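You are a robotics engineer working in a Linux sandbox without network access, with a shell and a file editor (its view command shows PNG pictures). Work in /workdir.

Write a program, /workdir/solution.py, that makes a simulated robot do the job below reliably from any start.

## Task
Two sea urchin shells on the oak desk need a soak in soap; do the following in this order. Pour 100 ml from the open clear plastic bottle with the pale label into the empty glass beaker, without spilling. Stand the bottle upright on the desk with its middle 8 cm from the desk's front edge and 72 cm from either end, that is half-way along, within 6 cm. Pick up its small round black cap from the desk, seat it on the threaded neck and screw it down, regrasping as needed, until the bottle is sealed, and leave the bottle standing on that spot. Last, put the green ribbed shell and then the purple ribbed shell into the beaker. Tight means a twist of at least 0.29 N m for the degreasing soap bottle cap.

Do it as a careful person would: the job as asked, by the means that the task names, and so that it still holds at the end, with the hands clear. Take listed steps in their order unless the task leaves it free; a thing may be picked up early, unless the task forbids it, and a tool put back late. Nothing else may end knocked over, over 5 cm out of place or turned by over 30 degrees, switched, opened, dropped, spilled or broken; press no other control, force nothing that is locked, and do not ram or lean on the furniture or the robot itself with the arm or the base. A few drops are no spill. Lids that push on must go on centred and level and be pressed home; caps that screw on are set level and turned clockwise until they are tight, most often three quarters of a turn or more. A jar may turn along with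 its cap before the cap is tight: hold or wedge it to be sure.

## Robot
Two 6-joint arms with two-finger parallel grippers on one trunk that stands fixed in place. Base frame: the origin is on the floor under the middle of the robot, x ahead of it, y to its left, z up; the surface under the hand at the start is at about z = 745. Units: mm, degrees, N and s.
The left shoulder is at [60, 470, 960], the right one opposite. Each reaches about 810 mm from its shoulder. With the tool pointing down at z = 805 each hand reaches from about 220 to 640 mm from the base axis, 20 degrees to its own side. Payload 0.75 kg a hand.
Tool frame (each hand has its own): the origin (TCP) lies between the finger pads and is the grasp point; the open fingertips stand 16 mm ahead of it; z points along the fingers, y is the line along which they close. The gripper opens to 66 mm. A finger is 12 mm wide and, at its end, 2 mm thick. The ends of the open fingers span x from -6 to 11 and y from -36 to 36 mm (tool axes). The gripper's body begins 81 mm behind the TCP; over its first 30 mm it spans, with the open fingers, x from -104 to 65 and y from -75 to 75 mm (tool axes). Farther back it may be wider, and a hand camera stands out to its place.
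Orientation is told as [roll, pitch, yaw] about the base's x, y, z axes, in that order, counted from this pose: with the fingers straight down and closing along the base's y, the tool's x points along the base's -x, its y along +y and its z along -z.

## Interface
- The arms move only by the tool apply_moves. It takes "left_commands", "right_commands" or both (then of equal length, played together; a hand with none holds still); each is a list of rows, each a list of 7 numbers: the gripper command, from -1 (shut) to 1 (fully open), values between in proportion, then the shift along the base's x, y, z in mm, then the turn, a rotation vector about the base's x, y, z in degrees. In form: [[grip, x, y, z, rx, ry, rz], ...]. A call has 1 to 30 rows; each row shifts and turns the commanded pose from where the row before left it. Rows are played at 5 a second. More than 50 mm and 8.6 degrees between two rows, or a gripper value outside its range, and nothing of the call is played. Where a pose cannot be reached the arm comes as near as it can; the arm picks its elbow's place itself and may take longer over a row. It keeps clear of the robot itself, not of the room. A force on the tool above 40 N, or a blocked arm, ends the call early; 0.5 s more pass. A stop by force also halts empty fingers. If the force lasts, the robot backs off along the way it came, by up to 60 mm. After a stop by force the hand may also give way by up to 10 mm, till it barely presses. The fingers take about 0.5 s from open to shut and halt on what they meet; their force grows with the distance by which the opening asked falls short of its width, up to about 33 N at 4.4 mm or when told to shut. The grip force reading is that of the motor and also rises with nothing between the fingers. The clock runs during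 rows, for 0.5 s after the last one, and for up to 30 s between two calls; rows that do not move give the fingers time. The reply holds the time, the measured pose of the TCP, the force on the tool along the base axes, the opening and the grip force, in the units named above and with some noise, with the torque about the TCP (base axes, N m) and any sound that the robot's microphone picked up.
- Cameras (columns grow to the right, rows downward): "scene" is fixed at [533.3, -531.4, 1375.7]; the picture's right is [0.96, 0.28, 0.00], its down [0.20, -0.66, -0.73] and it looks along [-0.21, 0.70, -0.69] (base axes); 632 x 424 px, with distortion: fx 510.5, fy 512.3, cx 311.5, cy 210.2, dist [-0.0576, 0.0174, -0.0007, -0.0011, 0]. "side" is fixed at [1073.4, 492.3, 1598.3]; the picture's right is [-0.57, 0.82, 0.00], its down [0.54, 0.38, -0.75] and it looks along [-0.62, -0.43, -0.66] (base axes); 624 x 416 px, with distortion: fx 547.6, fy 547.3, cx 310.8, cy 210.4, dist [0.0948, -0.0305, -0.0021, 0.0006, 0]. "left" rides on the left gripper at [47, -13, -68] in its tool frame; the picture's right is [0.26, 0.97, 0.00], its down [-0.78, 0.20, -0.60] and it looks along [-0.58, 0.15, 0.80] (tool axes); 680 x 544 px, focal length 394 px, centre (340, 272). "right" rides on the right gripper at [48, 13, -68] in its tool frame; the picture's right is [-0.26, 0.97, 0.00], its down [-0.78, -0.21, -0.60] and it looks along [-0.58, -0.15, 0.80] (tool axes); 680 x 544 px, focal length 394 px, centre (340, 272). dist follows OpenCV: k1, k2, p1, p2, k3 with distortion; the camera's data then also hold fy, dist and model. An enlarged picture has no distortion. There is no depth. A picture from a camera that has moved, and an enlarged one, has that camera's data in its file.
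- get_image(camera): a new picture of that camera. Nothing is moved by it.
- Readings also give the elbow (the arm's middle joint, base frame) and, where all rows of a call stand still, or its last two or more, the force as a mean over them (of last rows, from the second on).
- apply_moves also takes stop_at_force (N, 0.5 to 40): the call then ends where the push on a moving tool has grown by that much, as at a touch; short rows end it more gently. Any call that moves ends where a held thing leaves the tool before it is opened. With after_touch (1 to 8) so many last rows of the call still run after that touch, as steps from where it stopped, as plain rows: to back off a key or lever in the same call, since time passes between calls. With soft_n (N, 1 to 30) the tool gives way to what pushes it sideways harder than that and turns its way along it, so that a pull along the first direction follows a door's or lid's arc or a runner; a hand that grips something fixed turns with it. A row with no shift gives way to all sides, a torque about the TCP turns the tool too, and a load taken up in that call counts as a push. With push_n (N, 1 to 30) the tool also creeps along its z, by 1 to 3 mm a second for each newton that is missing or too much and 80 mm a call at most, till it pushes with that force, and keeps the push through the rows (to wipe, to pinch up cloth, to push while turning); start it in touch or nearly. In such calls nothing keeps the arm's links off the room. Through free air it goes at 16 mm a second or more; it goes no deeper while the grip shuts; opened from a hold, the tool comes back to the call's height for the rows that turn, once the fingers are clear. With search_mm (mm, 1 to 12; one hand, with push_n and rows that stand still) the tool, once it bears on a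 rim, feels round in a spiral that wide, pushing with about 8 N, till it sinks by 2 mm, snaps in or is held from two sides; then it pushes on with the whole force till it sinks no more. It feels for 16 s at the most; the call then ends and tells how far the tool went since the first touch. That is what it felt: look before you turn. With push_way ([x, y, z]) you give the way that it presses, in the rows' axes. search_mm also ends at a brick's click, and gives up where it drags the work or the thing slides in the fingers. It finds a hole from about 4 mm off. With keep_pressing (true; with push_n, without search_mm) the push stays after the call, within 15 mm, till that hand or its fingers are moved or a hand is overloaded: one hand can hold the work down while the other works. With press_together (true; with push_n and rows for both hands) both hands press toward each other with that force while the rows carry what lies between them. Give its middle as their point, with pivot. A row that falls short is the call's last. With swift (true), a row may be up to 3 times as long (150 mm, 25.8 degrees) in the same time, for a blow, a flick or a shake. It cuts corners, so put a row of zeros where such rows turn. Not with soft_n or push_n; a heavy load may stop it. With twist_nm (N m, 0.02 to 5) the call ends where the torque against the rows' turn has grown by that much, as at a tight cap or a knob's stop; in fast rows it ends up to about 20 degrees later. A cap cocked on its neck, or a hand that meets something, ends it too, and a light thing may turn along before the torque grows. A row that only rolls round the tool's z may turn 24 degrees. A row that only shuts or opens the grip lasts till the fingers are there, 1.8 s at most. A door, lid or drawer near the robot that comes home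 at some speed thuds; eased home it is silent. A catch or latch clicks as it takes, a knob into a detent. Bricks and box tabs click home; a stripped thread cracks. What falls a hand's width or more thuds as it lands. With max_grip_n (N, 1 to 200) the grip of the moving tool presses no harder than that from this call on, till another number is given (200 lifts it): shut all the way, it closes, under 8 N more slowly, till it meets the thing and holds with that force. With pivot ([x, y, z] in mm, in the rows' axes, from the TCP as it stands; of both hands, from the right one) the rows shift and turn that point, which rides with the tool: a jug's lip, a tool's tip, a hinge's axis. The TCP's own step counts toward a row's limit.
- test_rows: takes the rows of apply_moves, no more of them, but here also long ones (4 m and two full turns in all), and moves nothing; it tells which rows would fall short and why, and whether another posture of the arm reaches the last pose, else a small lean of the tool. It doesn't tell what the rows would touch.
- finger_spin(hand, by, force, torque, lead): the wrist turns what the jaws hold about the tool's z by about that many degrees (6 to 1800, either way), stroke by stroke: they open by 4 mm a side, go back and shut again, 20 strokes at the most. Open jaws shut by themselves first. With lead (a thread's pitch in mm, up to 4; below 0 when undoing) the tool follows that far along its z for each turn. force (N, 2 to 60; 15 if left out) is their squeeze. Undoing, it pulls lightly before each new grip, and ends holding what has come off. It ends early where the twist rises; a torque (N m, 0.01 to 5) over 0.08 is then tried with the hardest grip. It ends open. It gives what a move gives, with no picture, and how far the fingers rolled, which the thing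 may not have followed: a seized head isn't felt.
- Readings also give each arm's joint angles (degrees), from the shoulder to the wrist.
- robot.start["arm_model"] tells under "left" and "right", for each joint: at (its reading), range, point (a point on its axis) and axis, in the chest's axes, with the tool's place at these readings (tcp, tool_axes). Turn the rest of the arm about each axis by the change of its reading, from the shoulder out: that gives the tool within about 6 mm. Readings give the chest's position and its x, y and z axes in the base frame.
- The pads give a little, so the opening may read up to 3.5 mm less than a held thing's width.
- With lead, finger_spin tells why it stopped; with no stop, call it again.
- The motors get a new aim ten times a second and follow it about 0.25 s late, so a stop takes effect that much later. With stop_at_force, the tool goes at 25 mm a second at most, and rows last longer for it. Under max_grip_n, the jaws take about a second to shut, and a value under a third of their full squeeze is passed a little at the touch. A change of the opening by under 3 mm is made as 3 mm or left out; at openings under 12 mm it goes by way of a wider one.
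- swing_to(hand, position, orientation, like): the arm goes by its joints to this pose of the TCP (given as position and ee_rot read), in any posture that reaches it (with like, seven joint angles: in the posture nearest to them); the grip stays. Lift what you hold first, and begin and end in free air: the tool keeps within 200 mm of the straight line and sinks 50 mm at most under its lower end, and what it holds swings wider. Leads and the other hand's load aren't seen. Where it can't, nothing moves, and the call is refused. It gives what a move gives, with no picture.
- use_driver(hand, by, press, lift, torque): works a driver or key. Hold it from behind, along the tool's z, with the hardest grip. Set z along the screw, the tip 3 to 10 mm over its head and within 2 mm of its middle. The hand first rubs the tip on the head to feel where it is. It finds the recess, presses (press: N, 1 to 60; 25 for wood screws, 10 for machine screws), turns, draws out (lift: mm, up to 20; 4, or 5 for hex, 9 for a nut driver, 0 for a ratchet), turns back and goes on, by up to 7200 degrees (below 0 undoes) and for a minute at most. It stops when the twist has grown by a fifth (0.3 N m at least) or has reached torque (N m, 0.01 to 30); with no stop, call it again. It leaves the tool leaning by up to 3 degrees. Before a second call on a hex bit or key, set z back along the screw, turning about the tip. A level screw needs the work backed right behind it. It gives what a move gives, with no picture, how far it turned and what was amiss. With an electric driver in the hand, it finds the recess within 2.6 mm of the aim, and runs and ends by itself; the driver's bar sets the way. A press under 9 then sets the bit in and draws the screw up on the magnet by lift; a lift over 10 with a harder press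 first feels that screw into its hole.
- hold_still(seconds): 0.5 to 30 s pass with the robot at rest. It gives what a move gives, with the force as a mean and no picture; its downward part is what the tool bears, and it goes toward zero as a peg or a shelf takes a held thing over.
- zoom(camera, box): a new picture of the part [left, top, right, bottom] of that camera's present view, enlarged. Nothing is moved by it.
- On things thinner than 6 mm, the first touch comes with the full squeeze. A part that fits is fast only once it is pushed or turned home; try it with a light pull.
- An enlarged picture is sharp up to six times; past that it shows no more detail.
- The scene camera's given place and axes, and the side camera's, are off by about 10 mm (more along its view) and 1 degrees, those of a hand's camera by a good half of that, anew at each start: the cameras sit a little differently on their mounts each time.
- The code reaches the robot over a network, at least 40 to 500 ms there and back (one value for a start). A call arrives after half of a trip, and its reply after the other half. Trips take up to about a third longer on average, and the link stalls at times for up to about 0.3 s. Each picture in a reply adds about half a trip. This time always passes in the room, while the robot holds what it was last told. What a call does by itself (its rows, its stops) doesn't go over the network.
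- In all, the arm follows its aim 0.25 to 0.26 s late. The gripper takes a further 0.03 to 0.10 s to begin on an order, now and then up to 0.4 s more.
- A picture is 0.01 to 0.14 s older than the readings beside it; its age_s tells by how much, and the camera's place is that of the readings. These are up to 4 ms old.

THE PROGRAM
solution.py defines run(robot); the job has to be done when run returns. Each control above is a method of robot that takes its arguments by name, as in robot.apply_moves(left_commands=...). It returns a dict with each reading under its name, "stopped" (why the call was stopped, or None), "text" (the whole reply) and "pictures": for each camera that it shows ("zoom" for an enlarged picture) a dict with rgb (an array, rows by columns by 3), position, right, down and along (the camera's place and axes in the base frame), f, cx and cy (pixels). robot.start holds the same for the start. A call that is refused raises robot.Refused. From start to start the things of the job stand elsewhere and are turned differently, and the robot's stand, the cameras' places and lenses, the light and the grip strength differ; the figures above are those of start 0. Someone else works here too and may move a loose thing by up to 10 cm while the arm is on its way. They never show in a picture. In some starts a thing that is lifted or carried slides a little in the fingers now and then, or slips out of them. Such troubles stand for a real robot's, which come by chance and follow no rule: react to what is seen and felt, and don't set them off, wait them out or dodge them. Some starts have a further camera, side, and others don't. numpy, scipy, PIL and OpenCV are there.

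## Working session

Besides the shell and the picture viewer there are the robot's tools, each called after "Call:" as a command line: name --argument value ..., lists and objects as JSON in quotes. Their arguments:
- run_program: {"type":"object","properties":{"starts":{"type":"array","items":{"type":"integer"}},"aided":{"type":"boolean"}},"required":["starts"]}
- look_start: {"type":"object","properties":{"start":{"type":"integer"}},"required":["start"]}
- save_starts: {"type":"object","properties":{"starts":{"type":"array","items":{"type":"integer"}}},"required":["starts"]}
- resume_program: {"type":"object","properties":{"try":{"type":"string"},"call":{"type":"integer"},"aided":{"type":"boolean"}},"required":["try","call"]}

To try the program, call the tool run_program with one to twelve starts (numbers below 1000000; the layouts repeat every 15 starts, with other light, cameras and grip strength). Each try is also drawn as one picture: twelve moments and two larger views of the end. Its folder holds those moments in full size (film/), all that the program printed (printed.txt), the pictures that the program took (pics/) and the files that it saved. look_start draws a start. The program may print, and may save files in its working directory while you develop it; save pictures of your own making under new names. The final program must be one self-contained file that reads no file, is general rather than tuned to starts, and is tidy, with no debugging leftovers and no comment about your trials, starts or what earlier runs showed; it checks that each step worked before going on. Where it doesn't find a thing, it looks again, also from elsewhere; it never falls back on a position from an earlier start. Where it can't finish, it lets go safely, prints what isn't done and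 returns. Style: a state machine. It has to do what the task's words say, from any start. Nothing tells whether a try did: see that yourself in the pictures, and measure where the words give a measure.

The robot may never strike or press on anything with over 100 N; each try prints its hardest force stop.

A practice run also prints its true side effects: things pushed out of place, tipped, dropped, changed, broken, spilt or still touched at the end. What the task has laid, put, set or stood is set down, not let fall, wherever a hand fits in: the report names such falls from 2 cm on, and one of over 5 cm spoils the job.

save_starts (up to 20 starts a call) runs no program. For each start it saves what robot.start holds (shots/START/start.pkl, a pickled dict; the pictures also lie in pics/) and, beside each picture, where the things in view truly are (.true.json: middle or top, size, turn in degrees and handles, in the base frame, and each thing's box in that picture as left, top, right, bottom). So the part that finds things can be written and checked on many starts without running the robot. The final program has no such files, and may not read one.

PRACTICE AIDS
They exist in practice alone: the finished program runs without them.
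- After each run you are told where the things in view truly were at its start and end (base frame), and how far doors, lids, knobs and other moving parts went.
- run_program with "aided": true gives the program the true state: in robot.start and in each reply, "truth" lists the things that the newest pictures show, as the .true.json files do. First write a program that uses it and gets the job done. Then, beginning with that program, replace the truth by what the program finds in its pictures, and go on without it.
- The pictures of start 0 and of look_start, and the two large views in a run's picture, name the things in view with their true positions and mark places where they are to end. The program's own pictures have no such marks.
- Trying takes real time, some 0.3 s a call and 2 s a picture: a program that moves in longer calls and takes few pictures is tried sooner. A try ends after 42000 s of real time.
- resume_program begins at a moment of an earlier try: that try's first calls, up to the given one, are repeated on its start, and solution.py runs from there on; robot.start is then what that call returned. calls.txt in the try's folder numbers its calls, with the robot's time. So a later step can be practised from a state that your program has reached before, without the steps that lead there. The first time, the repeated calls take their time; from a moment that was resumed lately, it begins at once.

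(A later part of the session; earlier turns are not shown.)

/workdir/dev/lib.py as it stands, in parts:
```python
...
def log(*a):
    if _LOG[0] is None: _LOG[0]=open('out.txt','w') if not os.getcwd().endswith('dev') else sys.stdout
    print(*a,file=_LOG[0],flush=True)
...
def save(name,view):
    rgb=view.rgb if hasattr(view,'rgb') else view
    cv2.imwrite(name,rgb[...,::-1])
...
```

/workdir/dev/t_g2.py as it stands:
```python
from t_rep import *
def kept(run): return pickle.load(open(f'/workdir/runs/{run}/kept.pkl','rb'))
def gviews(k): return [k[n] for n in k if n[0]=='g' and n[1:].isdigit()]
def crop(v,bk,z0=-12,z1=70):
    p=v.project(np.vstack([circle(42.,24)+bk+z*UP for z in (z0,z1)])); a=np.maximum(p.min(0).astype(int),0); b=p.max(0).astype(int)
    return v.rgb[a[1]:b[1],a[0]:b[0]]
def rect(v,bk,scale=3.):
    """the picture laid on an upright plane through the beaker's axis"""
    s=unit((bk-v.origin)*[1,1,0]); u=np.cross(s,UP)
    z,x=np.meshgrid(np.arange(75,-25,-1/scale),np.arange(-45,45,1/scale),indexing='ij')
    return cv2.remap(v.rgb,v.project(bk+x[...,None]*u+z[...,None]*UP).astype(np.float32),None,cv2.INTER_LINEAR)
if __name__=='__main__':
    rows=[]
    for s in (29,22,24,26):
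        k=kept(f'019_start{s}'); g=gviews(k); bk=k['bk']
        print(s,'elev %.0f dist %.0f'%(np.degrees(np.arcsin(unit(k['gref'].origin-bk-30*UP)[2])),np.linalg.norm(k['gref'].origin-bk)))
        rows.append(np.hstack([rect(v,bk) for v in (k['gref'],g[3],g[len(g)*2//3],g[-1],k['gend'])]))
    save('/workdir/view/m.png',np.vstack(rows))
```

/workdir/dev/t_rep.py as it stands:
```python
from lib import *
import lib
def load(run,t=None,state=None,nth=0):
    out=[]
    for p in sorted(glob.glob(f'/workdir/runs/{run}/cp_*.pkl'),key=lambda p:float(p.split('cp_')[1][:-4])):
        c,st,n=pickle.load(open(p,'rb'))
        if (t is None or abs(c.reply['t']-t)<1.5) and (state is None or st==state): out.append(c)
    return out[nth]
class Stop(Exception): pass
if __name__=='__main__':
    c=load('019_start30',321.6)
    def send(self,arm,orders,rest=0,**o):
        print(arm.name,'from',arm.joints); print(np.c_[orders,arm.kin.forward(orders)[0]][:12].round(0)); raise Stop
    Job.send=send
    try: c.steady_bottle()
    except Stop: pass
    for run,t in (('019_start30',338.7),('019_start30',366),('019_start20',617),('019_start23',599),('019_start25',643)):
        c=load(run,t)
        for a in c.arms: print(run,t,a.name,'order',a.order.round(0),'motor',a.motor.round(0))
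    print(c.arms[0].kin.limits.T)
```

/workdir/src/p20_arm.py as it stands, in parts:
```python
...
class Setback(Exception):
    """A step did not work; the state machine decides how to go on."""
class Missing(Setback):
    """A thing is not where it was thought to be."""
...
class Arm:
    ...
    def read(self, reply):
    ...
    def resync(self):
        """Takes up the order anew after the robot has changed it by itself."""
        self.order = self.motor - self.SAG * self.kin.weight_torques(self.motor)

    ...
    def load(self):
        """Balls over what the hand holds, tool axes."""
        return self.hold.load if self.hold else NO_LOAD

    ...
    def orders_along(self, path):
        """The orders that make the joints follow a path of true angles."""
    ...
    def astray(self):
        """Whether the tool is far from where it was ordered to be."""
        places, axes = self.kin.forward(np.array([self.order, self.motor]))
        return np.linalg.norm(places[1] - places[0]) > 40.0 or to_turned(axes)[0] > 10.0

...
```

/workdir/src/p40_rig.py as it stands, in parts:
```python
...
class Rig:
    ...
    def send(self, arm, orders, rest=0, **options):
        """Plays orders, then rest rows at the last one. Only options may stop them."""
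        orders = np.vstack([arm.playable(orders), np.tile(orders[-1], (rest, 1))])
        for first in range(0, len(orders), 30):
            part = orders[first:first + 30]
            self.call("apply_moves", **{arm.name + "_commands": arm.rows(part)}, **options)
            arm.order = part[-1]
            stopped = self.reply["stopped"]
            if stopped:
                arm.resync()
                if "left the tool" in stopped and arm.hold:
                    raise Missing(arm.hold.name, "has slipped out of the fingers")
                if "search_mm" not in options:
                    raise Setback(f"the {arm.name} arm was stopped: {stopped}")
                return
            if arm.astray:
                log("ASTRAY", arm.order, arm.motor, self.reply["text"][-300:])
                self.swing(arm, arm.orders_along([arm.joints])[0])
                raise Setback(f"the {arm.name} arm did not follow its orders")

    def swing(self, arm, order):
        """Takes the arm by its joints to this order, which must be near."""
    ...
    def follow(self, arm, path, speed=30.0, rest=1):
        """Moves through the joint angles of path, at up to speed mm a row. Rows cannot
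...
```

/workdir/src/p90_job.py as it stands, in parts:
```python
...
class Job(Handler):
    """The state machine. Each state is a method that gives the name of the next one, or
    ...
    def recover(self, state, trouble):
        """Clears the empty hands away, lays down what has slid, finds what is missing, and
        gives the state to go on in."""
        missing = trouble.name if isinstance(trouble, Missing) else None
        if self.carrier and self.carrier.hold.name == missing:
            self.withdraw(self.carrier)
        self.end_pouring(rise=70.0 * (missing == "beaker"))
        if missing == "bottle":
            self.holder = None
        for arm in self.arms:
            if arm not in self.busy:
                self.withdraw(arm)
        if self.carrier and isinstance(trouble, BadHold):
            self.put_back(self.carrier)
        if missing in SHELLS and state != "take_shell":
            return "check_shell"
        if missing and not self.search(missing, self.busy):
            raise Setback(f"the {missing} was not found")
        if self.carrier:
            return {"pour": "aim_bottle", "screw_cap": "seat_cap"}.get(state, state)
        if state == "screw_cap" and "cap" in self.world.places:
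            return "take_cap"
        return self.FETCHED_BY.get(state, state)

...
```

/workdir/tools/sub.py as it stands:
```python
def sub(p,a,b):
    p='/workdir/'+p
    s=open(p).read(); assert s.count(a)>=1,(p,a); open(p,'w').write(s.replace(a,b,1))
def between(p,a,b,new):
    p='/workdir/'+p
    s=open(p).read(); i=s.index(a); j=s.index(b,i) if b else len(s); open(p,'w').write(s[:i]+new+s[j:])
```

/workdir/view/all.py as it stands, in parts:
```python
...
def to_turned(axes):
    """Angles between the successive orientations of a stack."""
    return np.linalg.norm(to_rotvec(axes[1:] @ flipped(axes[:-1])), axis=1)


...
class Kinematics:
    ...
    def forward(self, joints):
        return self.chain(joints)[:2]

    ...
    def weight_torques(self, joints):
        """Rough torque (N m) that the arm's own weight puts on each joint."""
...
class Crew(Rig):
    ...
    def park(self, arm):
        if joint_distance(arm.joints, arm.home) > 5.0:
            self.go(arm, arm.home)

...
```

```bash
cd /workdir; cat > /tmp/e5.py <<'E'
from sub import *
sub('src/p20_arm.py','''        """Whether the tool is far from where it was ordered to be."""
        places, axes = self.kin.forward(np.array([self.order, self.motor]))
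        return np.linalg.norm(places[1] - places[0]) > 40.0 or to_turned(axes)[0] > 10.0''','''        """Whether the tool is far from where its order should have taken it."""
        sagged = self.order + self.SAG * self.kin.weight_torques(self.motor)
        places, axes = self.kin.forward(np.array([sagged, self.motor]))
        return np.linalg.norm(places[1] - places[0]) > 60.0 or to_turned(axes)[0] > 12.0''')
sub('src/p40_rig.py','''                arm.resync()
                if "left the tool" in stopped and arm.hold:
                    raise Missing(arm.hold.name, "has slipped out of the fingers")
                if "search_mm" not in options:
                    raise Setback(f"the {arm.name} arm was stopped: {stopped}")
                return
            if arm.astray:
                log("ASTRAY", arm.order, arm.motor, self.reply["text"][-300:])
                self.swing(arm, arm.orders_along([arm.joints])[0])
                raise Setback(f"the {arm.name} arm did not follow its orders")
''','''                if "search_mm" in options:
                    return
                self.anchor(arm)
                if "left the tool" in stopped and arm.hold:
                    raise Missing(arm.hold.name, "has slipped out of the fingers")
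                raise Setback(f"the {arm.name} arm was stopped: {stopped}")
            if arm.astray:
                log("ASTRAY", arm.order, arm.motor, self.reply["text"][-300:])
                self.anchor(arm)
                raise Setback(f"the {arm.name} arm did not follow its orders")

    def anchor(self, arm):
        """Gives the arm a known order where it is, after the robot has changed its order."""
        arm.resync()
        with contextlib.suppress(Setback):
            self.swing(arm, arm.order)
''')
sub('src/p90_job.py','''        if self.carrier and isinstance(trouble, BadHold):''','''        if self.carrier and (isinstance(trouble, BadHold) or state in self.FETCHED_BY.values()):''')
E
PYTHONPATH=tools python /tmp/e5.py; cd dev; cat > t_a.py <<'E'
from t_rep import *
import re
for s in range(33,45):
    c=load(f'021_start{s}',state='take_bottle'); out=[]
    txt=open(f'/workdir/runs/021_start{s}/out.txt').read()
    for m in re.finditer(r'ASTRAY \[(.*?)\] \[(.*?)\]',txt):
        a=c.arms[0]; o,mo=(np.array(x.split(),float) for x in m.groups())
        p,ax=a.kin.forward(np.array([o+a.SAG*a.kin.weight_torques(mo),mo])); out.append((np.linalg.norm(p[1]-p[0]),to_turned(ax)[0]))
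    if out: print(s,np.max(out,0))
E
python t_a.py; cd ..; cat > solution.py <<'E'
import sys; sys.path.insert(0,'/workdir/dev')
from lib import *
def run(robot):
    c=Job(robot); c.park(c.arms[0]); a=c.arms[1]
    def mv(q,sp,tag):
        try: c.follow(a,[np.array(q,float)],sp,rest=0); r='ok'
        except Setback as e: r=str(e)[28:50]
        print(tag,sp,r,a.motor[1:3].round(),'F %.0f'%np.linalg.norm(a.force))
    mv([40,20,70,0,95,40],10,'first')
    for el in (45,37,30):
        for sp in (30,15,6):
            mv([30,20+(70-el)*.55,el,0,95,40],8,'out')
            mv([30,20+(70-el-4)*.55,el+4,0,95,40],4,'in a bit')
            mv([30,20+(70-el)*.55,el,0,95,40],8,'out')
            mv([30,20,70,0,95,40],sp,'IN %d'%el)
E
```

```text
33 [19.38  1.61]
34 [21.85  2.23]
36 [24.03  2.53]
37 [18.35  1.27]
38 [19.38  3.27]
39 [19.68  1.81]
40 [18.2   1.73]
41 [44.16  4.7 ]
42 [25.02  2.53]
43 [20.04  2.07]
44 [30.41  4.37]
```

Call:
run_program --starts '[44]' --aided true

```text
start 44: the program ran to its end; ended at 104 s after 44 calls; force stops 6, the hardest at 40 N; side effects: none; picture: runs/022_start44/film.png
truly, at the start (base frame, mm): degreasing soap bottle middle [323.0, 75.0, 824.0], turned 89.0 degrees; lab beaker middle [462.0, 258.0, 792.0], turned 29.0 degrees; desk top top [590.0, 210.0, 745.0], turned -90.0 degrees; sea urchin shell middle [420.0, 58.0, 757.0], turned 84.0 degrees; sea urchin shell middle [497.0, 110.0, 757.0], turned -126.0 degrees; degreasing soap bottle cap middle [330.0, 320.0, 753.0], turned -90.0 degrees
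truly, at the end (base frame, mm): degreasing soap bottle middle [323.0, 75.0, 824.0], turned 89.0 degrees; lab beaker middle [462.0, 258.0, 792.0], turned 29.0 degrees; desk top top [590.0, 210.0, 745.0], turned -90.0 degrees; sea urchin shell middle [420.0, 58.0, 757.0], turned 84.0 degrees; sea urchin shell middle [497.0, 110.0, 757.0], turned -126.0 degrees; computer mouse middle [630.0, -230.0, 767.0], turned -20.0 degrees; mouse mat middle [580.0, -250.0, 746.0], turned -94.0 degrees; wide monitor power button middle [819.0, -250.0, 861.0], slid to -0.0 (shut 0.0, open 3.0); desk lamp shade middle [840.0, -369.0, 1059.0], turned to -0.0 degrees (shut -10.0, open 45.0); folded invoice middle [385.0, 505.0, 745.0], its own corners [[271.0, 534.0, 745.0], [441.0, 401.0, 745.0], [499.0, 476.0, 745.0], [330.0, 609.0, 745.0]], 100% lying open; degreasing soap bottle cap middle [330.0, 320.0, 753.0], turned -90.0 degrees; leaflet middle [460.0, 585.0, 745.0], its own corners [[356.0, 617.0, 745.0], [509.0, 488.0, 745.0], [564.0, 553.0, 745.0], [411.0, 682.0, 745.0]], 100% lying open; earbud case lid middle [339.0, 700.0, 765.0], turned to -0.0 degrees (shut 0.0, open 110.0); earbud case middle [340.0, 700.0, 753.0], turned -78.0 degrees; wide monitor middle [839.0, 120.0, 981.0], turned -90.0 degrees; desk lamp lower arm middle [860.0, -465.0, 930.0], turned to -0.0 degrees (shut -30.0, open 20.0)
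truly, parts that move: earbud case lid turns from 0 (shut) to 110 (open) degrees: -0 at the start, -0 to -0 on the way, -0 at the end; wide monitor power button slides from 0 (shut) to 3 (open) mm: -0 at the start, -0 to -0 on the way, -0 at the end; desk lamp lower arm turns from -30 (shut) to 20 (open) degrees: -0 at the start, -0 to -0 on the way, -0 at the end; desk lamp switch turns from 0 (shut) to 50 (open) degrees: -0 at the start, -0 to -0 on the way, -0 at the end; desk lamp shade turns from -10 (shut) to 45 (open) degrees: -0 at the start, -0 to -0 on the way, -0 at the end
first 10 ok [20. 70.] F 26
out 8 ok [34. 45.] F 35
in a bit 4 ok [32. 49.] F 35
out 8 ok [34. 45.] F 34
IN 45 30 ok [21. 70.] F 26
out 8 ok [34. 45.] F 27
in a bit 4 ok [32. 49.] F 35
out 8 ok [34. 46.] F 34
IN 45 15 ok [21. 70.] F 25
out 8 ok [34. 45.] F 32
in a bit 4 ok [32. 49.] F 32
out 8 ok [34. 45.] F 34
IN 45 6 ok [20. 70.] F 27
out 8 ok [38. 37.] F 35
in a bit 4 topped in row 4 (right [37. 38.] F 9
out 8 ok [38. 36.] F 28
IN 37 30 ok [20. 70.] F 27
out 8 ok [38. 37.] F 37
in a bit 4 ok [36. 41.] F 32
out 8 ok [38. 37.] F 35
IN 37 15 ok [20. 70.] F 26
out 8 ok [38. 37.] F 33
in a bit 4 ok [36. 42.] F 26
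out 8 ok [38. 37.] F 38
IN 37 6 ok [20. 70.] F 27
out 8 ok [42. 30.] F 37
in a bit 4 topped in row 4 (right [41. 32.] F 7
out 8 ok [42. 29.] F 36
IN 30 30 ok [20. 69.] F 25
out 8 ok [43. 28.] F 36
in a bit 4 topped in row 5 (right [43. 29.] F 29
out 8 ok [43. 30.] F 10
IN 30 15 topped in row 4 (right [40. 33.] F 24
out 8 ok [42. 30.] F 33
in a bit 4 topped in row 4 (right [42. 31.] F 26
out 8 ok [42. 30.] F 29
IN 30 6 topped in row 4 (right [41. 31.] F 24
```

```bash
cd /workdir; f(){ grep -vE "^(right_|left_|chest|t:|confirm|right j|left j|stops so|spot)" runs/021_start$1/out.txt | cut -c1-150; }; f 41 | sed -n '/stand_bottle/,$p'; echo; f 41 | grep ASTRAY | head -2
```

```text
## stand_bottle call 155 t 271
touched at -6.0 [ 0.57  2.65 -0.34] [-7.8 -6.4 12.2]
## steady_bottle call 170 t 305
cap way 18.023689462443595 right 60.6881187916571 [-0.62  0.   -0.79] 1.0 [ -30.08 -100.08]
squeeze bottle 54.1 32.1
holder less capper [-1.25  1.1  -0.6 ] [-1.44  1.29  0.04]
## take_cap call 193 t 350
squeeze cap 32.6 12.3
in hand less planned [ 1.96 -0.   -0.25]
## seat_cap call 216 t 391
in hand cap [-0.6 -1.2 -0. ] 0.43 0.6
in hand cap [0.28 0.05 0.  ] 0.33 0.6
neck [-0.3 -0.3  0. ] 0.47 1.0
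over t 417 [-0.35  0.61  4.76] az -30 w 32.6 None 
first t 419 [ 0.44 -2.36  1.27] az -30 w 32.6 None 
seated t 419 [ 0.44 -2.36  1.27] az -30 w 32.6 None 
ment: [0.02, -0.39, 0.13]
the left tool went since the first touch: [-4.8, 3.3, -1.6]
searched t 436 [-3.94  0.53 -0.31] az -34 w 32.6 None 
ASTRAY [-65.48  36.07  59.14  25.06  54.4  -45.15] [-65.15  40.21  61.82  23.31  53.91 -45.5 ] width: 54.1
SETBACK in seat_cap: the left arm did not follow its orders
## seat_cap call 238 t 442
in hand cap [-0.77  0.15  0.  ] 0.51 0.5
in hand cap [-0.13 -0.1   0.  ] 0.38 0.5
neck [-1.9  2.7  0. ] 0.38 1.0
over t 457 [0.33 1.18 3.79] az -30 w 32.6 None 
first t 459 [ 0.39 -0.13 -2.41] az -30 w 32.6 None 
seated t 459 [ 0.39 -0.13 -2.41] az -30 w 32.6 None 
ent: [-0.06, -0.59, 0.12]
the left tool went since the first touch: [-4.8, 3.6, -1.1]
searched t 476 [-3.85  2.09 -9.73] az -34 w 32.3 None 
## screw_cap call 252 t 478
ASTRAY [-65.77  34.42  61.57  25.68  54.55 -46.41] [-65.53  37.96  65.22  24.59  54.13 -46.7 ] width: 54.1
SETBACK in screw_cap: the left arm did not follow its orders
## screw_cap call 261 t 497
squeeze cap 32.0 32.5
15:-0.09 30:-0.12 45:-0.21 60:-0.27 70:-0.23
turned t 536 [  4.12   2.78 -10.67] az -100 w 32.0 None 
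squeeze cap 32.0 32.9
85:-0.11 100:-0.19 115:-0.21 130:-0.08 140:-0.20
turned t 560 [  5.23   2.67 -10.33] az -99 w 32.0 None 
squeeze cap 32.3 32.7
155:0.02 170:0.02 185:0.04 200:-0.03 210:0.05
turned t 575 [  5.59   2.83 -10.36] az -99 w 32.3 None 
squeeze cap 32.0 33.1
225:-0.06 240:-0.16 255:0.15 270:0.38 275:0.70
turned t 591 [ 7.09  2.73 -9.87] az -93 w 32.0 None 
## free_bottle call 318 t 594
## take_shell call 331 t 625
shell way green shell right 5.869898959633092 [ 0.  0. -1.] None
SETBACK in take_shell: the green shell is no longer where it was
## take_shell call 348 t 658
shell way green shell right 8.479902411679431 [-0.28  0.   -0.96] None
squeeze green shell 40.0 4.4
in hand less planned [ 0.7  -0.   -0.02]
## drop_shell call 364 t 688
in hand green shell [0.75 0.18 0.  ] 0.18 0.6
## check_shell call 375 t 707
afloat green shell 0.40625
## take_shell call 378 t 710
shell way purple shell right 5.2283762554600495 [ 0.  0. -1.] None
squeeze purple shell 39.7 7.3
in hand less planned [-1.54 -0.   -0.56]
## drop_shell call 398 t 743
in hand purple shell [ 0.08 -0.3   0.  ] 0.29 0.7
## check_shell call 418 t 774
afloat purple shell 0.59375
## inspect call 421 t 778
END

ASTRAY [ 33.56  37.52 102.43  -0.24 -39.36   1.07] [ 33.36  40.6  103.2   -0.09 -39.     1.  ] width: 53.8
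ASTRAY [ 33.56  37.33 102.43  -0.24 -39.44   1.48] [ 33.39  40.21 103.48  -0.5  -39.     1.6 ] width: 53.8
```

```bash
cd /workdir; for r in 021_start{34,35,37,38,40,43}; do echo == $r; grep -E "^(cap way|holder less|in hand cap|neck|over|first t|seated|searched|turned|touched)|^[0-9]+:.*0\.[4-9]" runs/$r/out.txt | cut -c1-110 | sed 's/ None//' | tr '\n' '|'; echo; done
```

```text
== 021_start34
touched at -6.0 [ 2.01 -0.5  -0.77] [-4.5  6.1 13.1]|cap way 9.73487445467268 right 83.83486554822468 [-0.14  0.   -0.99] 1.0 [ -54.67 -144.67]|holder less capper [-0.4 -0.5  0.5] [-0.8   0.58  1.85]|in hand cap [-1.6   0.67  0.  ] 0.46 0.6|in hand cap [ 0.58 -1.    0.  ] 0.36 0.6|neck [1.  2.1 0. ] 0.27 1.0|over t 358 [1.3  0.67 3.7 ] az -55 w 32.4 |first t 360 [ 2.88 -1.53 -1.28] az -54 w 32.6 |seated t 360 [ 2.88 -1.53 -1.28] az -54 w 32.6 |searched t 366 [  4.83  -4.42 -14.72] az -55 w 32.2 stopped in row 4 (left hand): it sank and bears again, or |turned t 381 [ -3.38  -1.24 -15.17] az -144 w 31.8 |turned t 397 [ -2.55  -0.61 -16.29] az -144 w 32.4 |195:0.02 210:0.02 225:0.08 240:0.06 255:0.40 260:0.57|turned t 412 [ -2.2   -1.46 -18.43] az -132 w 31.8 |
== 021_start35
touched at -6.0 [ 1.07 -2.04 -1.68] [-9.5  4.6 14.3]|cap way 9.60527986082539 right 73.98469019586909 [-0.14  0.   -0.99] 1.0 [ -54.78 -144.78]|holder less capper [2.4  3.05 0.1 ] [ 2.56  3.34 -0.61]|in hand cap [-0.67  0.33 -0.  ] 0.38 0.6|in hand cap [-0.13 -0.38 -0.  ] 0.39 0.6|neck [ 2.1 -0.9  0. ] 0.26 1.0|over t 410 [-0.16 -0.46  4.09] az -55 w 32.3 |first t 413 [ 1.39 -0.3  -1.19] az -54 w 32.3 |seated t 413 [ 1.39 -0.3  -1.19] az -54 w 32.3 |searched t 420 [ -0.74  -0.69 -11.68] az -54 w 32.3 stopped in row 4 (left hand): it sank and bears again, or |turned t 438 [ -1.2   -1.59 -12.73] az -144 w 32.1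 |turned t 456 [ -0.33  -0.57 -13.93] az -144 w 32.5 |195:0.07 210:0.08 225:0.09 240:0.20 255:0.34 260:0.52 265:0.65|turned t 473 [ -0.09  -0.66 -15.79] az -137 w 32.1 |
== 021_start37
touched at -6.0 [ 2.32 -2.16  1.05] [-8.   7.9 16.9]|cap way 9.338048536252536 right 74.85044067551466 [-0.14  0.   -0.99] 1.0 [ -51.94 -141.94]|holder less capper [2.3 2.  0.2] [1.91 2.34 0.79]|in hand cap [0.03 0.12 0.  ] 0.46 0.7|in hand cap [-0.27 -0.1  -0.  ] 0.47 0.6|neck [0.6 0.3 0. ] 0.24 1.0|over t 390 [-0.53  0.71  3.47] az -52 w 32.9 |first t 392 [ 0.13 -0.08 -5.45] az -52 w 32.9 |seated t 394 [  1.47  -0.29 -10.57] az -52 w 32.7 |turned t 410 [  0.27  -0.35 -11.29] az -142 w 32.3 |turned t 425 [  0.24  -0.13 -12.89] az -141 w 32.1 |195:0.03 210:0.06 225:0.02 240:0.02 255:0.37 260:0.44 265:0.53 270:0.58|turned t 442 [  0.33  -0.58 -13.51] az -139 w 31.9 |
== 021_start38
touched at -2.0 [ 1.46 -1.63  2.57] [-5.2  5.3 12.6]|cap way 9.045192097651503 right 82.70737954593648 [-0.14  0.   -0.99] 1.0 [ -54.17 -144.17]|holder less capper [ 0.05 -0.3  -0.7 ] [-0.84 -0.07 -1.02]|in hand cap [-1.   0.5  0. ] 0.43 0.6|in hand cap [-0.25 -0.47 -0.  ] 0.36 0.6|neck [ 0.1 -0.4  0. ] 0.22 1.0|over t 408 [-0.02 -0.22  4.41] az -54 w 32.4 |first t 411 [ 0.46 -0.52 -4.39] az -54 w 32.4 |seated t 413 [ 0.97 -0.81 -9.68] az -54 w 32.4 |turned t 431 [ -1.07   0.31 -10.42] az -144 w 32.0 |turned t 448 [ -1.88  -0.36 -12.14] az -144 w 32.4 |195:-0.00 210:0.05 225:0.02 240:0.03 255:0.04 270:0.40|turned t 465 [ -1.33  -0.85 -12.64] az -143 w 32.0 |285:0.48 290:0.56|turned t 477 [  0.32  -0.5  -12.76] az -71 w 32.0 |
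== 021_start40
touched at -2.0 [ 3.25 -1.55  5.75] [-10.    4.9  18.6]|cap way 11.668529343320714 right 84.01845233379188 [-0.28  0.   -0.96] 1.0 [ -46.13 -136.13]|cap way 11.731318739907138 right 84.23969441737727 [-0.28  0.   -0.96] 1.0 [ -46.12 -136.12]|holder less capper [ 0.1  -0.05 -1.9 ] [ 0.86  1.01 -0.87]|in hand cap [-1.33  0.77 -0.  ] 0.39 0.6|in hand cap [-0.1  -0.38  0.  ] 0.36 0.6|neck [ 1.7 -0.8  0. ] 0.41 1.0|over t 468 [ 0.01 -0.5   4.11] az -46 w 32.6 |first t 470 [ 0.08 -0.46 -4.33] az -46 w 32.6 |seated t 473 [ 2.09 -1.65 -7.36] az -46 w 32.6 |turned t 489 [-0.6  -1.37 -7.93] az -136 w 32.3 |turned t 506 [-0.78 -1.34 -8.22] az -136 w 32.8 |195:-0.00 210:-0.03 225:0.03 240:0.01 255:0.41 260:0.49 265:0.59|turned t 525 [-0.56 -0.55 -9.03] az -129 w 32.4 |
== 021_start43
touched at -6.0 [ 1.9  -0.9   1.39] [-8.5  6.5 15. ]|cap way 8.370917522380896 right 76.06186267564499 [-0.14  0.   -0.99] 1.0 [ -58.82 -148.82]|holder less capper [-2.45 -1.65  1.1 ] [-2.74 -0.52  2.51]|in hand cap [-1.4   0.08 -0.  ] 0.47 0.6|in hand cap [ 0.1  -0.15  0.  ] 0.38 0.6|neck [0.1 0.6 0. ] 0.23 1.0|over t 424 [-0.72 -0.45  3.33] az -59 w 32.3 |first t 427 [ 1.17 -1.02 -2.29] az -59 w 32.3 |seated t 427 [ 1.17 -1.02 -2.29] az -59 w 32.3 |searched t 429 [  0.81  -2.02 -10.55] az -59 w 32.3 stopped in row 4 (left hand): it sank and bears again, or |turned t 445 [ -1.77  -1.05 -12.17] az -148 w 31.9 |turned t 464 [ -0.85  -0.34 -13.58] az -148 w 32.7 |195:0.09 210:0.10 225:0.16 240:0.06 255:0.39 260:0.51 265:0.64|turned t 482 [ -0.7   -0.65 -14.3 ] az -141 w 31.9 |
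```

```bash
cd /workdir/dev; cat > t_k.py <<'E'
from t_g2 import *
# t_k.py cols width run:key ...
ims=[]
for a in sys.argv[3:]:
    r,k=a.split(':'); ims.append(kept(r)[k].rgb)
w=int(sys.argv[2]); c=int(sys.argv[1]); ims=[cv2.resize(i,(w,w*4//5),interpolation=cv2.INTER_AREA) for i in ims]
while len(ims)%c: ims.append(0*ims[0])
save('/workdir/view/m.png',np.vstack([np.hstack(ims[i:i+c]) for i in range(0,len(ims),c)]))
E
python t_k.py 3 500 021_start41:neck 021_start41:tight 021_start41:afterp 021_start35:neck 021_start35:tight 021_start35:afterp
```

```text
Traceback (most recent call last):
  File "/workdir/dev/t_k.py", line 5, in <module>
    r,k=a.split(':'); ims.append(kept(r)[k].rgb)
                                 ~~~~^^^
  File "/workdir/dev/t_g2.py", line 2, in kept
    def kept(run): return pickle.load(open(f'/workdir/runs/{run}/kept.pkl','rb'))
                                      ~~~~^^^^^^^^^^^^^^^^^^^^^^^^^^^^^^^^^^^^^^
FileNotFoundError: [Errno 2] No such file or directory: '/workdir/runs/021_start41/kept.pkl'
```

View /workdir/view/m.png

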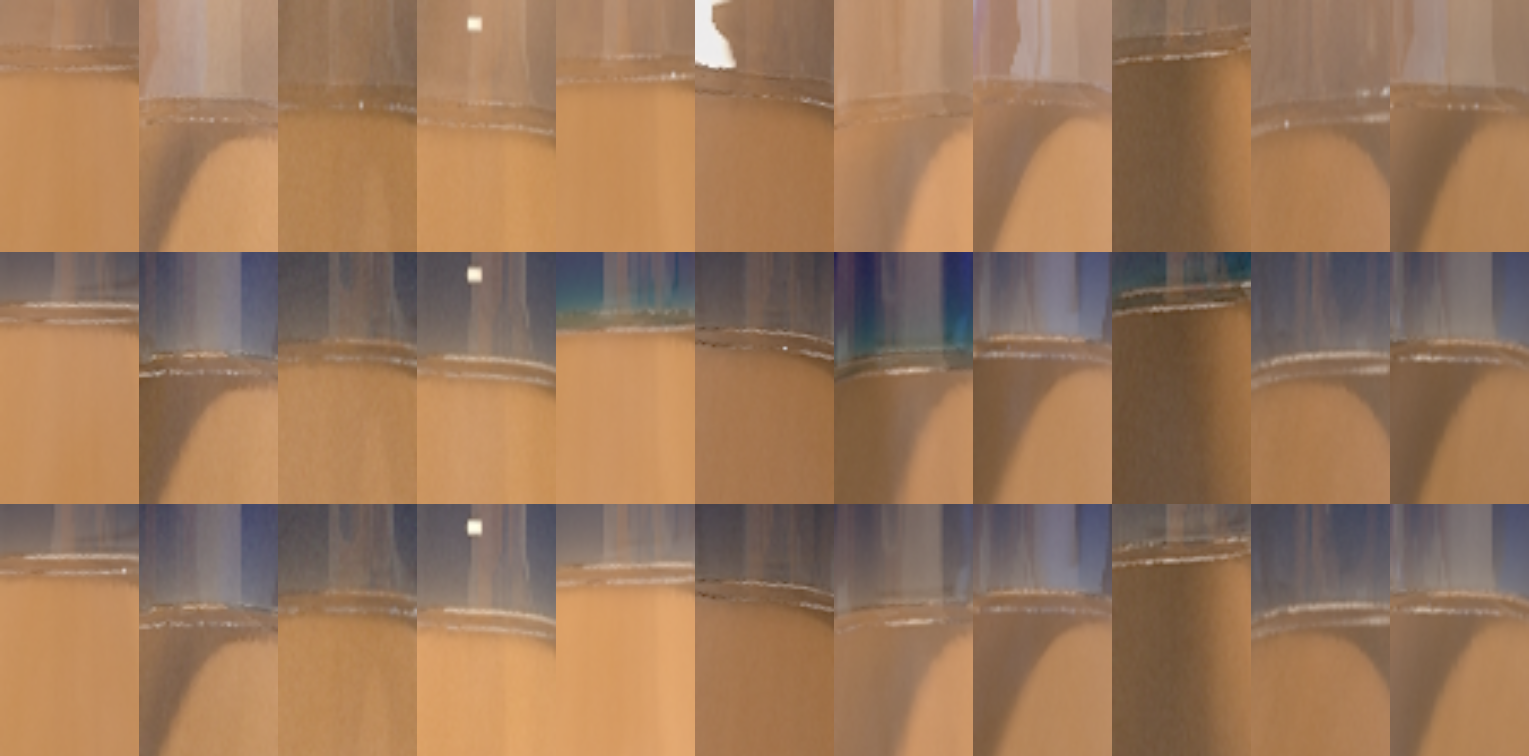

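```bash
cd /workdir; ls -la runs/*/kept.pkl | awk '{print $5/1e6,$9}' | tr '\n' ' '; cd dev; python - <<'E'
from t_g2 import *
for p in sorted(glob.glob('/workdir/runs/*/kept.pkl')):
    try:
        k=pickle.load(open(p,'rb'))
        if 'neck' in k: print(p.split('/')[-2],end=' ')
    except Exception as e: pass
E
```

```text
9.99249 runs/016_start1/kept.pkl 25.5388 runs/017_start1/kept.pkl 2.22244 runs/018_start1/kept.pkl 32.202 runs/019_start24/kept.pkl 36.6386 runs/019_start25/kept.pkl 37.7536 runs/019_start26/kept.pkl 32.2018 runs/019_start27/kept.pkl 25.5397 runs/019_start30/kept.pkl 32.2042 runs/021_start33/kept.pkl 15.5487 runs/021_start36/kept.pkl 33.3145 runs/021_start39/kept.pkl 22.2108 runs/021_start42/kept.pkl 32.2042 runs/021_start44/kept.pkl 016_start1 018_start1 019_start25 
```

```bash
cd /workdir/dev; python t_k.py 2 680 018_start1:neck 019_start25:neck
```

```text
(no output)
```

View /workdir/view/m.png

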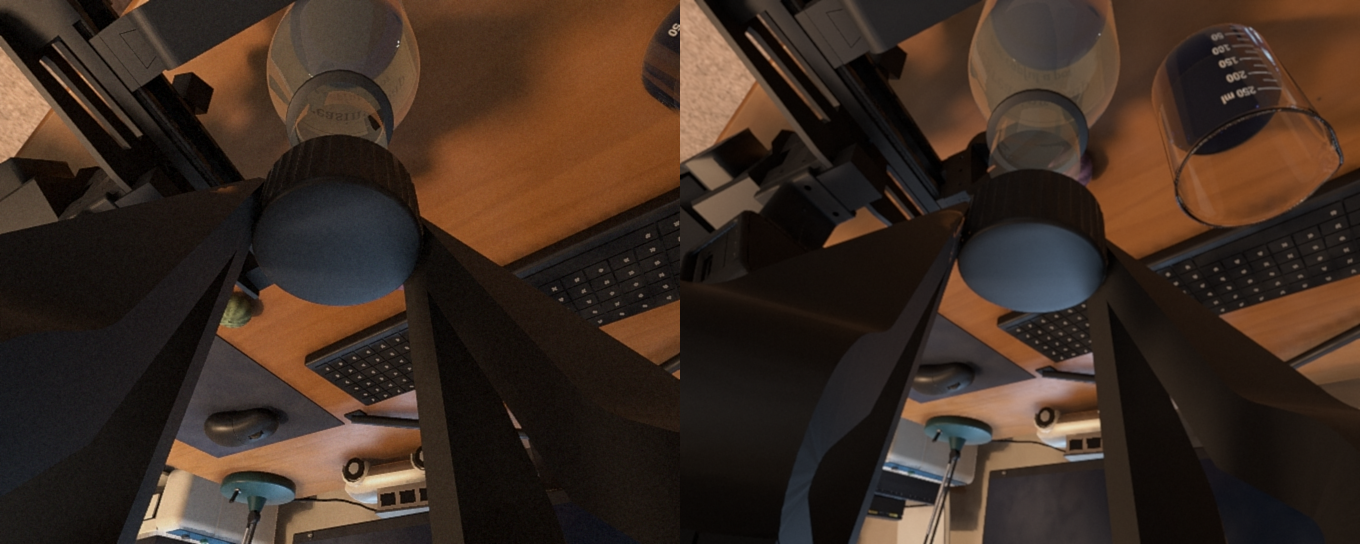

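```bash
cd /workdir/dev; cat > t_z.py <<'E'
from t_rep import *
for r in [f'021_start{s}' for s in (34,35,37,38,40,41,43)]:
    c=load(r,state='seat_cap'); d=load(r,state='free_bottle'); a=c.carrier
    z=d.capping.cap_height+d.capping.top[2]-158
    print(r,'holder %.1f capper %.1f top %.1f'%(z-c.world.places['bottle'][2],z-a.hold.taken_from[2],z-c.world.top),a.camera,a.hold.foot)
E
python t_z.py
```

```text
021_start34 holder -17.6 capper -16.9 top -17.1 [ 54.4  -15.17 -65.94] [ 5.46 -0.   18.83]
021_start35 holder -15.2 capper -14.5 top -15.1 [ 43.13 -13.59 -61.78] [ 2.56 -0.   18.79]
021_start37 holder -13.5 capper -13.1 top -13.3 [ 47.53 -11.51 -73.04] [ 4.57 -0.   18.96]
021_start38 holder -12.8 capper -12.4 top -13.5 [ 50.28 -13.52 -69.53] [ 4.13 -0.   18.89]
021_start40 holder -9.0 capper -10.2 top -10.9 [ 40.59 -19.09 -62.94] [ 4.36 -0.   18.34]
021_start41 holder -9.9 capper -10.5 top -10.5 [ 55.75 -13.56 -77.71] [ 8.89 -0.   17.06]
021_start43 holder -14.3 capper -13.7 top -13.2 [ 48.63 -13.02 -58.7 ] [ 3.98  0.   18.7 ]
```

```bash
cd /workdir; for s in 41 37; do sed -n '/## take_shell/,$p' runs/021_start$s/out.txt | grep -E "^(##|spot|confirm|SETB|shell way)" | cut -c1-100 | head -$((s==41?22:42)) | tail -22; echo; done; grep -h "watcher sees" runs/021_start*/out.txt | cut -c13- | tr '\n' ' '; for s in 35 41 43; do sed -n '/## inspect/,$p' runs/021_start$s/out.txt | grep spot; done
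```

```text
## take_shell call 331 t 625
shell way green shell right 5.869898959633092 [ 0.  0. -1.] None
spot beaker 1 [521.75 -66.35 838.14] 0.28 0.56 1.0
spot green shell 1 [ 335.37 -249.5   754.95] 0.73 0.24 1.0
confirm green shell 1 [ 4.22 -4.79  2.89] 0.00 1.0
SETBACK in take_shell: the green shell is no longer where it was
spot green shell 1 [ 391.92 -183.72  755.29] 0.71 0.27 1.0
## take_shell call 348 t 658
shell way green shell right 8.479902411679431 [-0.28  0.   -0.96] None
spot beaker 1 [521.35 -65.5  838.14] 0.29 0.57 1.0
spot green shell 1 [ 391.82 -183.43  755.29] 0.76 0.25 1.0
confirm green shell 1 [-0.11  0.34  0.16] 0.22 1.0
confirm green shell 2 [-0.1   0.15  0.1 ] 0.24 2.0
confirm green shell 1 [-0.18  0.3   0.06] 0.17 1.0
## drop_shell call 364 t 688
confirm beaker 1 [ 0.1 -0.5  0. ] 0.47 0.8
confirm beaker 1 [-1.   0.7  0. ] 0.39 0.7
## check_shell call 375 t 707
## take_shell call 378 t 710
shell way purple shell right 5.2283762554600495 [ 0.  0. -1.] None
spot beaker 1 [521.35 -65.45 838.14] 0.44 0.68 1.0
spot purple shell 1 [ 415.47 -291.98  755.92] 1.13 0.56 1.0

confirm beaker 1 [ 1.2 -0.1  0. ] 0.33 0.7
## check_shell call 307 t 533
## take_shell call 310 t 537
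shell way purple shell left 5.333333333333333 [-0.53  0.   -0.85] None
spot beaker 1 [603.1  246.85 838.08] 0.16 0.18 1.0
spot beaker 1 [526.2  276.9  838.08] 0.16 0.41 1.0
spot beaker 1 [605.3  233.65 838.08] 0.15 0.16 1.0
spot purple shell 1 [551.5   41.45 756.9 ] 1.08 0.56 1.0
confirm purple shell 1 [ -4.35 -13.45   8.37] 0.00 1.0
SETBACK in take_shell: the purple shell is no longer where it was
spot purple shell 1 [519.7   -4.6  755.78] 1.08 0.60 1.0
## take_shell call 327 t 570
shell way purple shell left 5.403631553308836 [-0.53  0.   -0.85] None
spot beaker 1 [524.75 275.45 838.08] 0.19 0.37 1.0
spot beaker 1 [581.3  235.75 838.08] 0.13 0.21 0.9
spot beaker 1 [602.6  248.45 838.08] 0.13 0.14 1.0
spot purple shell 1 [519.77  -4.6  755.78] 1.07 0.52 1.0
confirm purple shell 1 [-0.36 -0.56  0.1 ] 0.47 1.0
confirm purple shell 1 [-0.23 -0.58  0.  ] 0.47 1.0
confirm purple shell 1 [ 0.04 -0.01  0.09] 0.37 1.0
SETBACK in take_shell: the left arm did not follow its orders
## take_shell call 342 t 597

 bottle [0.5 1.9 0. ]  [1.05 1.9  0.  ]  bottle [-0.4   0.25  0.  ]  [-1.15 -0.2   0.  ]  bottle [4.3  6.05 0.  ]  [2.4 5.3 0. ]  bottle [-1.55  2.8   0.  ]  [-3.25  2.3   0.  ]  bottle [-2.7   1.65  0.  ]  bottle [-2.95  1.65  0.  ]  [-3.35  2.5   0.  ]  bottle [-2.2  1.6  0. ]  [-3.35  2.5   0.  ]  bottle [-3.15  1.95  0.  ]  [-3.45  2.5   0.  ]  bottle [0.75 0.75 0.  ]  [1.05 1.3  0.  ]  bottle [1.2 1.  0. ]  [0.75 1.1  0.  ]  bottle [-7.55  3.45  0.  ]  [-2.45  0.25  0.  ]  bottle [0.7  4.15 0.  ]  [-1.85  4.3   0.  ]  bottle [0.8  1.15 0.  ]  [-1.25 -0.4   0.  ]  bottle [ 3.65 -0.2   0.  ]  [2.25 0.7  0.  ]  bottle [4.7 0.4 0. ]  [6.55 2.3  0.  ]  bottle [5.65 1.35 0.  ]  [6.35 1.75 0.  ]  bottle [5.25 0.55 0.  ]  [6.35 2.1  0.  ]  bottle [4.15 1.35 0.  ]  [6.25 2.05 0.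  ]  bottle [5.1  0.85 0.  ]  [6.55 2.   0.  ]  bottle [-1.6 -1.   0. ]  bottle [-1.65 -0.9   0.  ]  [-4.05 -1.1   0.  ]  bottle [2.  2.3 0. ]  bottle [3.3 1.8 0. ]  [-0.9   1.25  0.  ] spot bottle 1 [369.56 181.66 897.23] 0.65 0.14 1.0
spot bottle 1 [368.93 162.41 897.23] 0.58 0.51 1.0
spot bottle 1 [377.01 -82.5  896.19] 1.26 0.58 1.0
spot bottle 1 [338.98 154.58 897.75] 1.32 0.52 1.0
```

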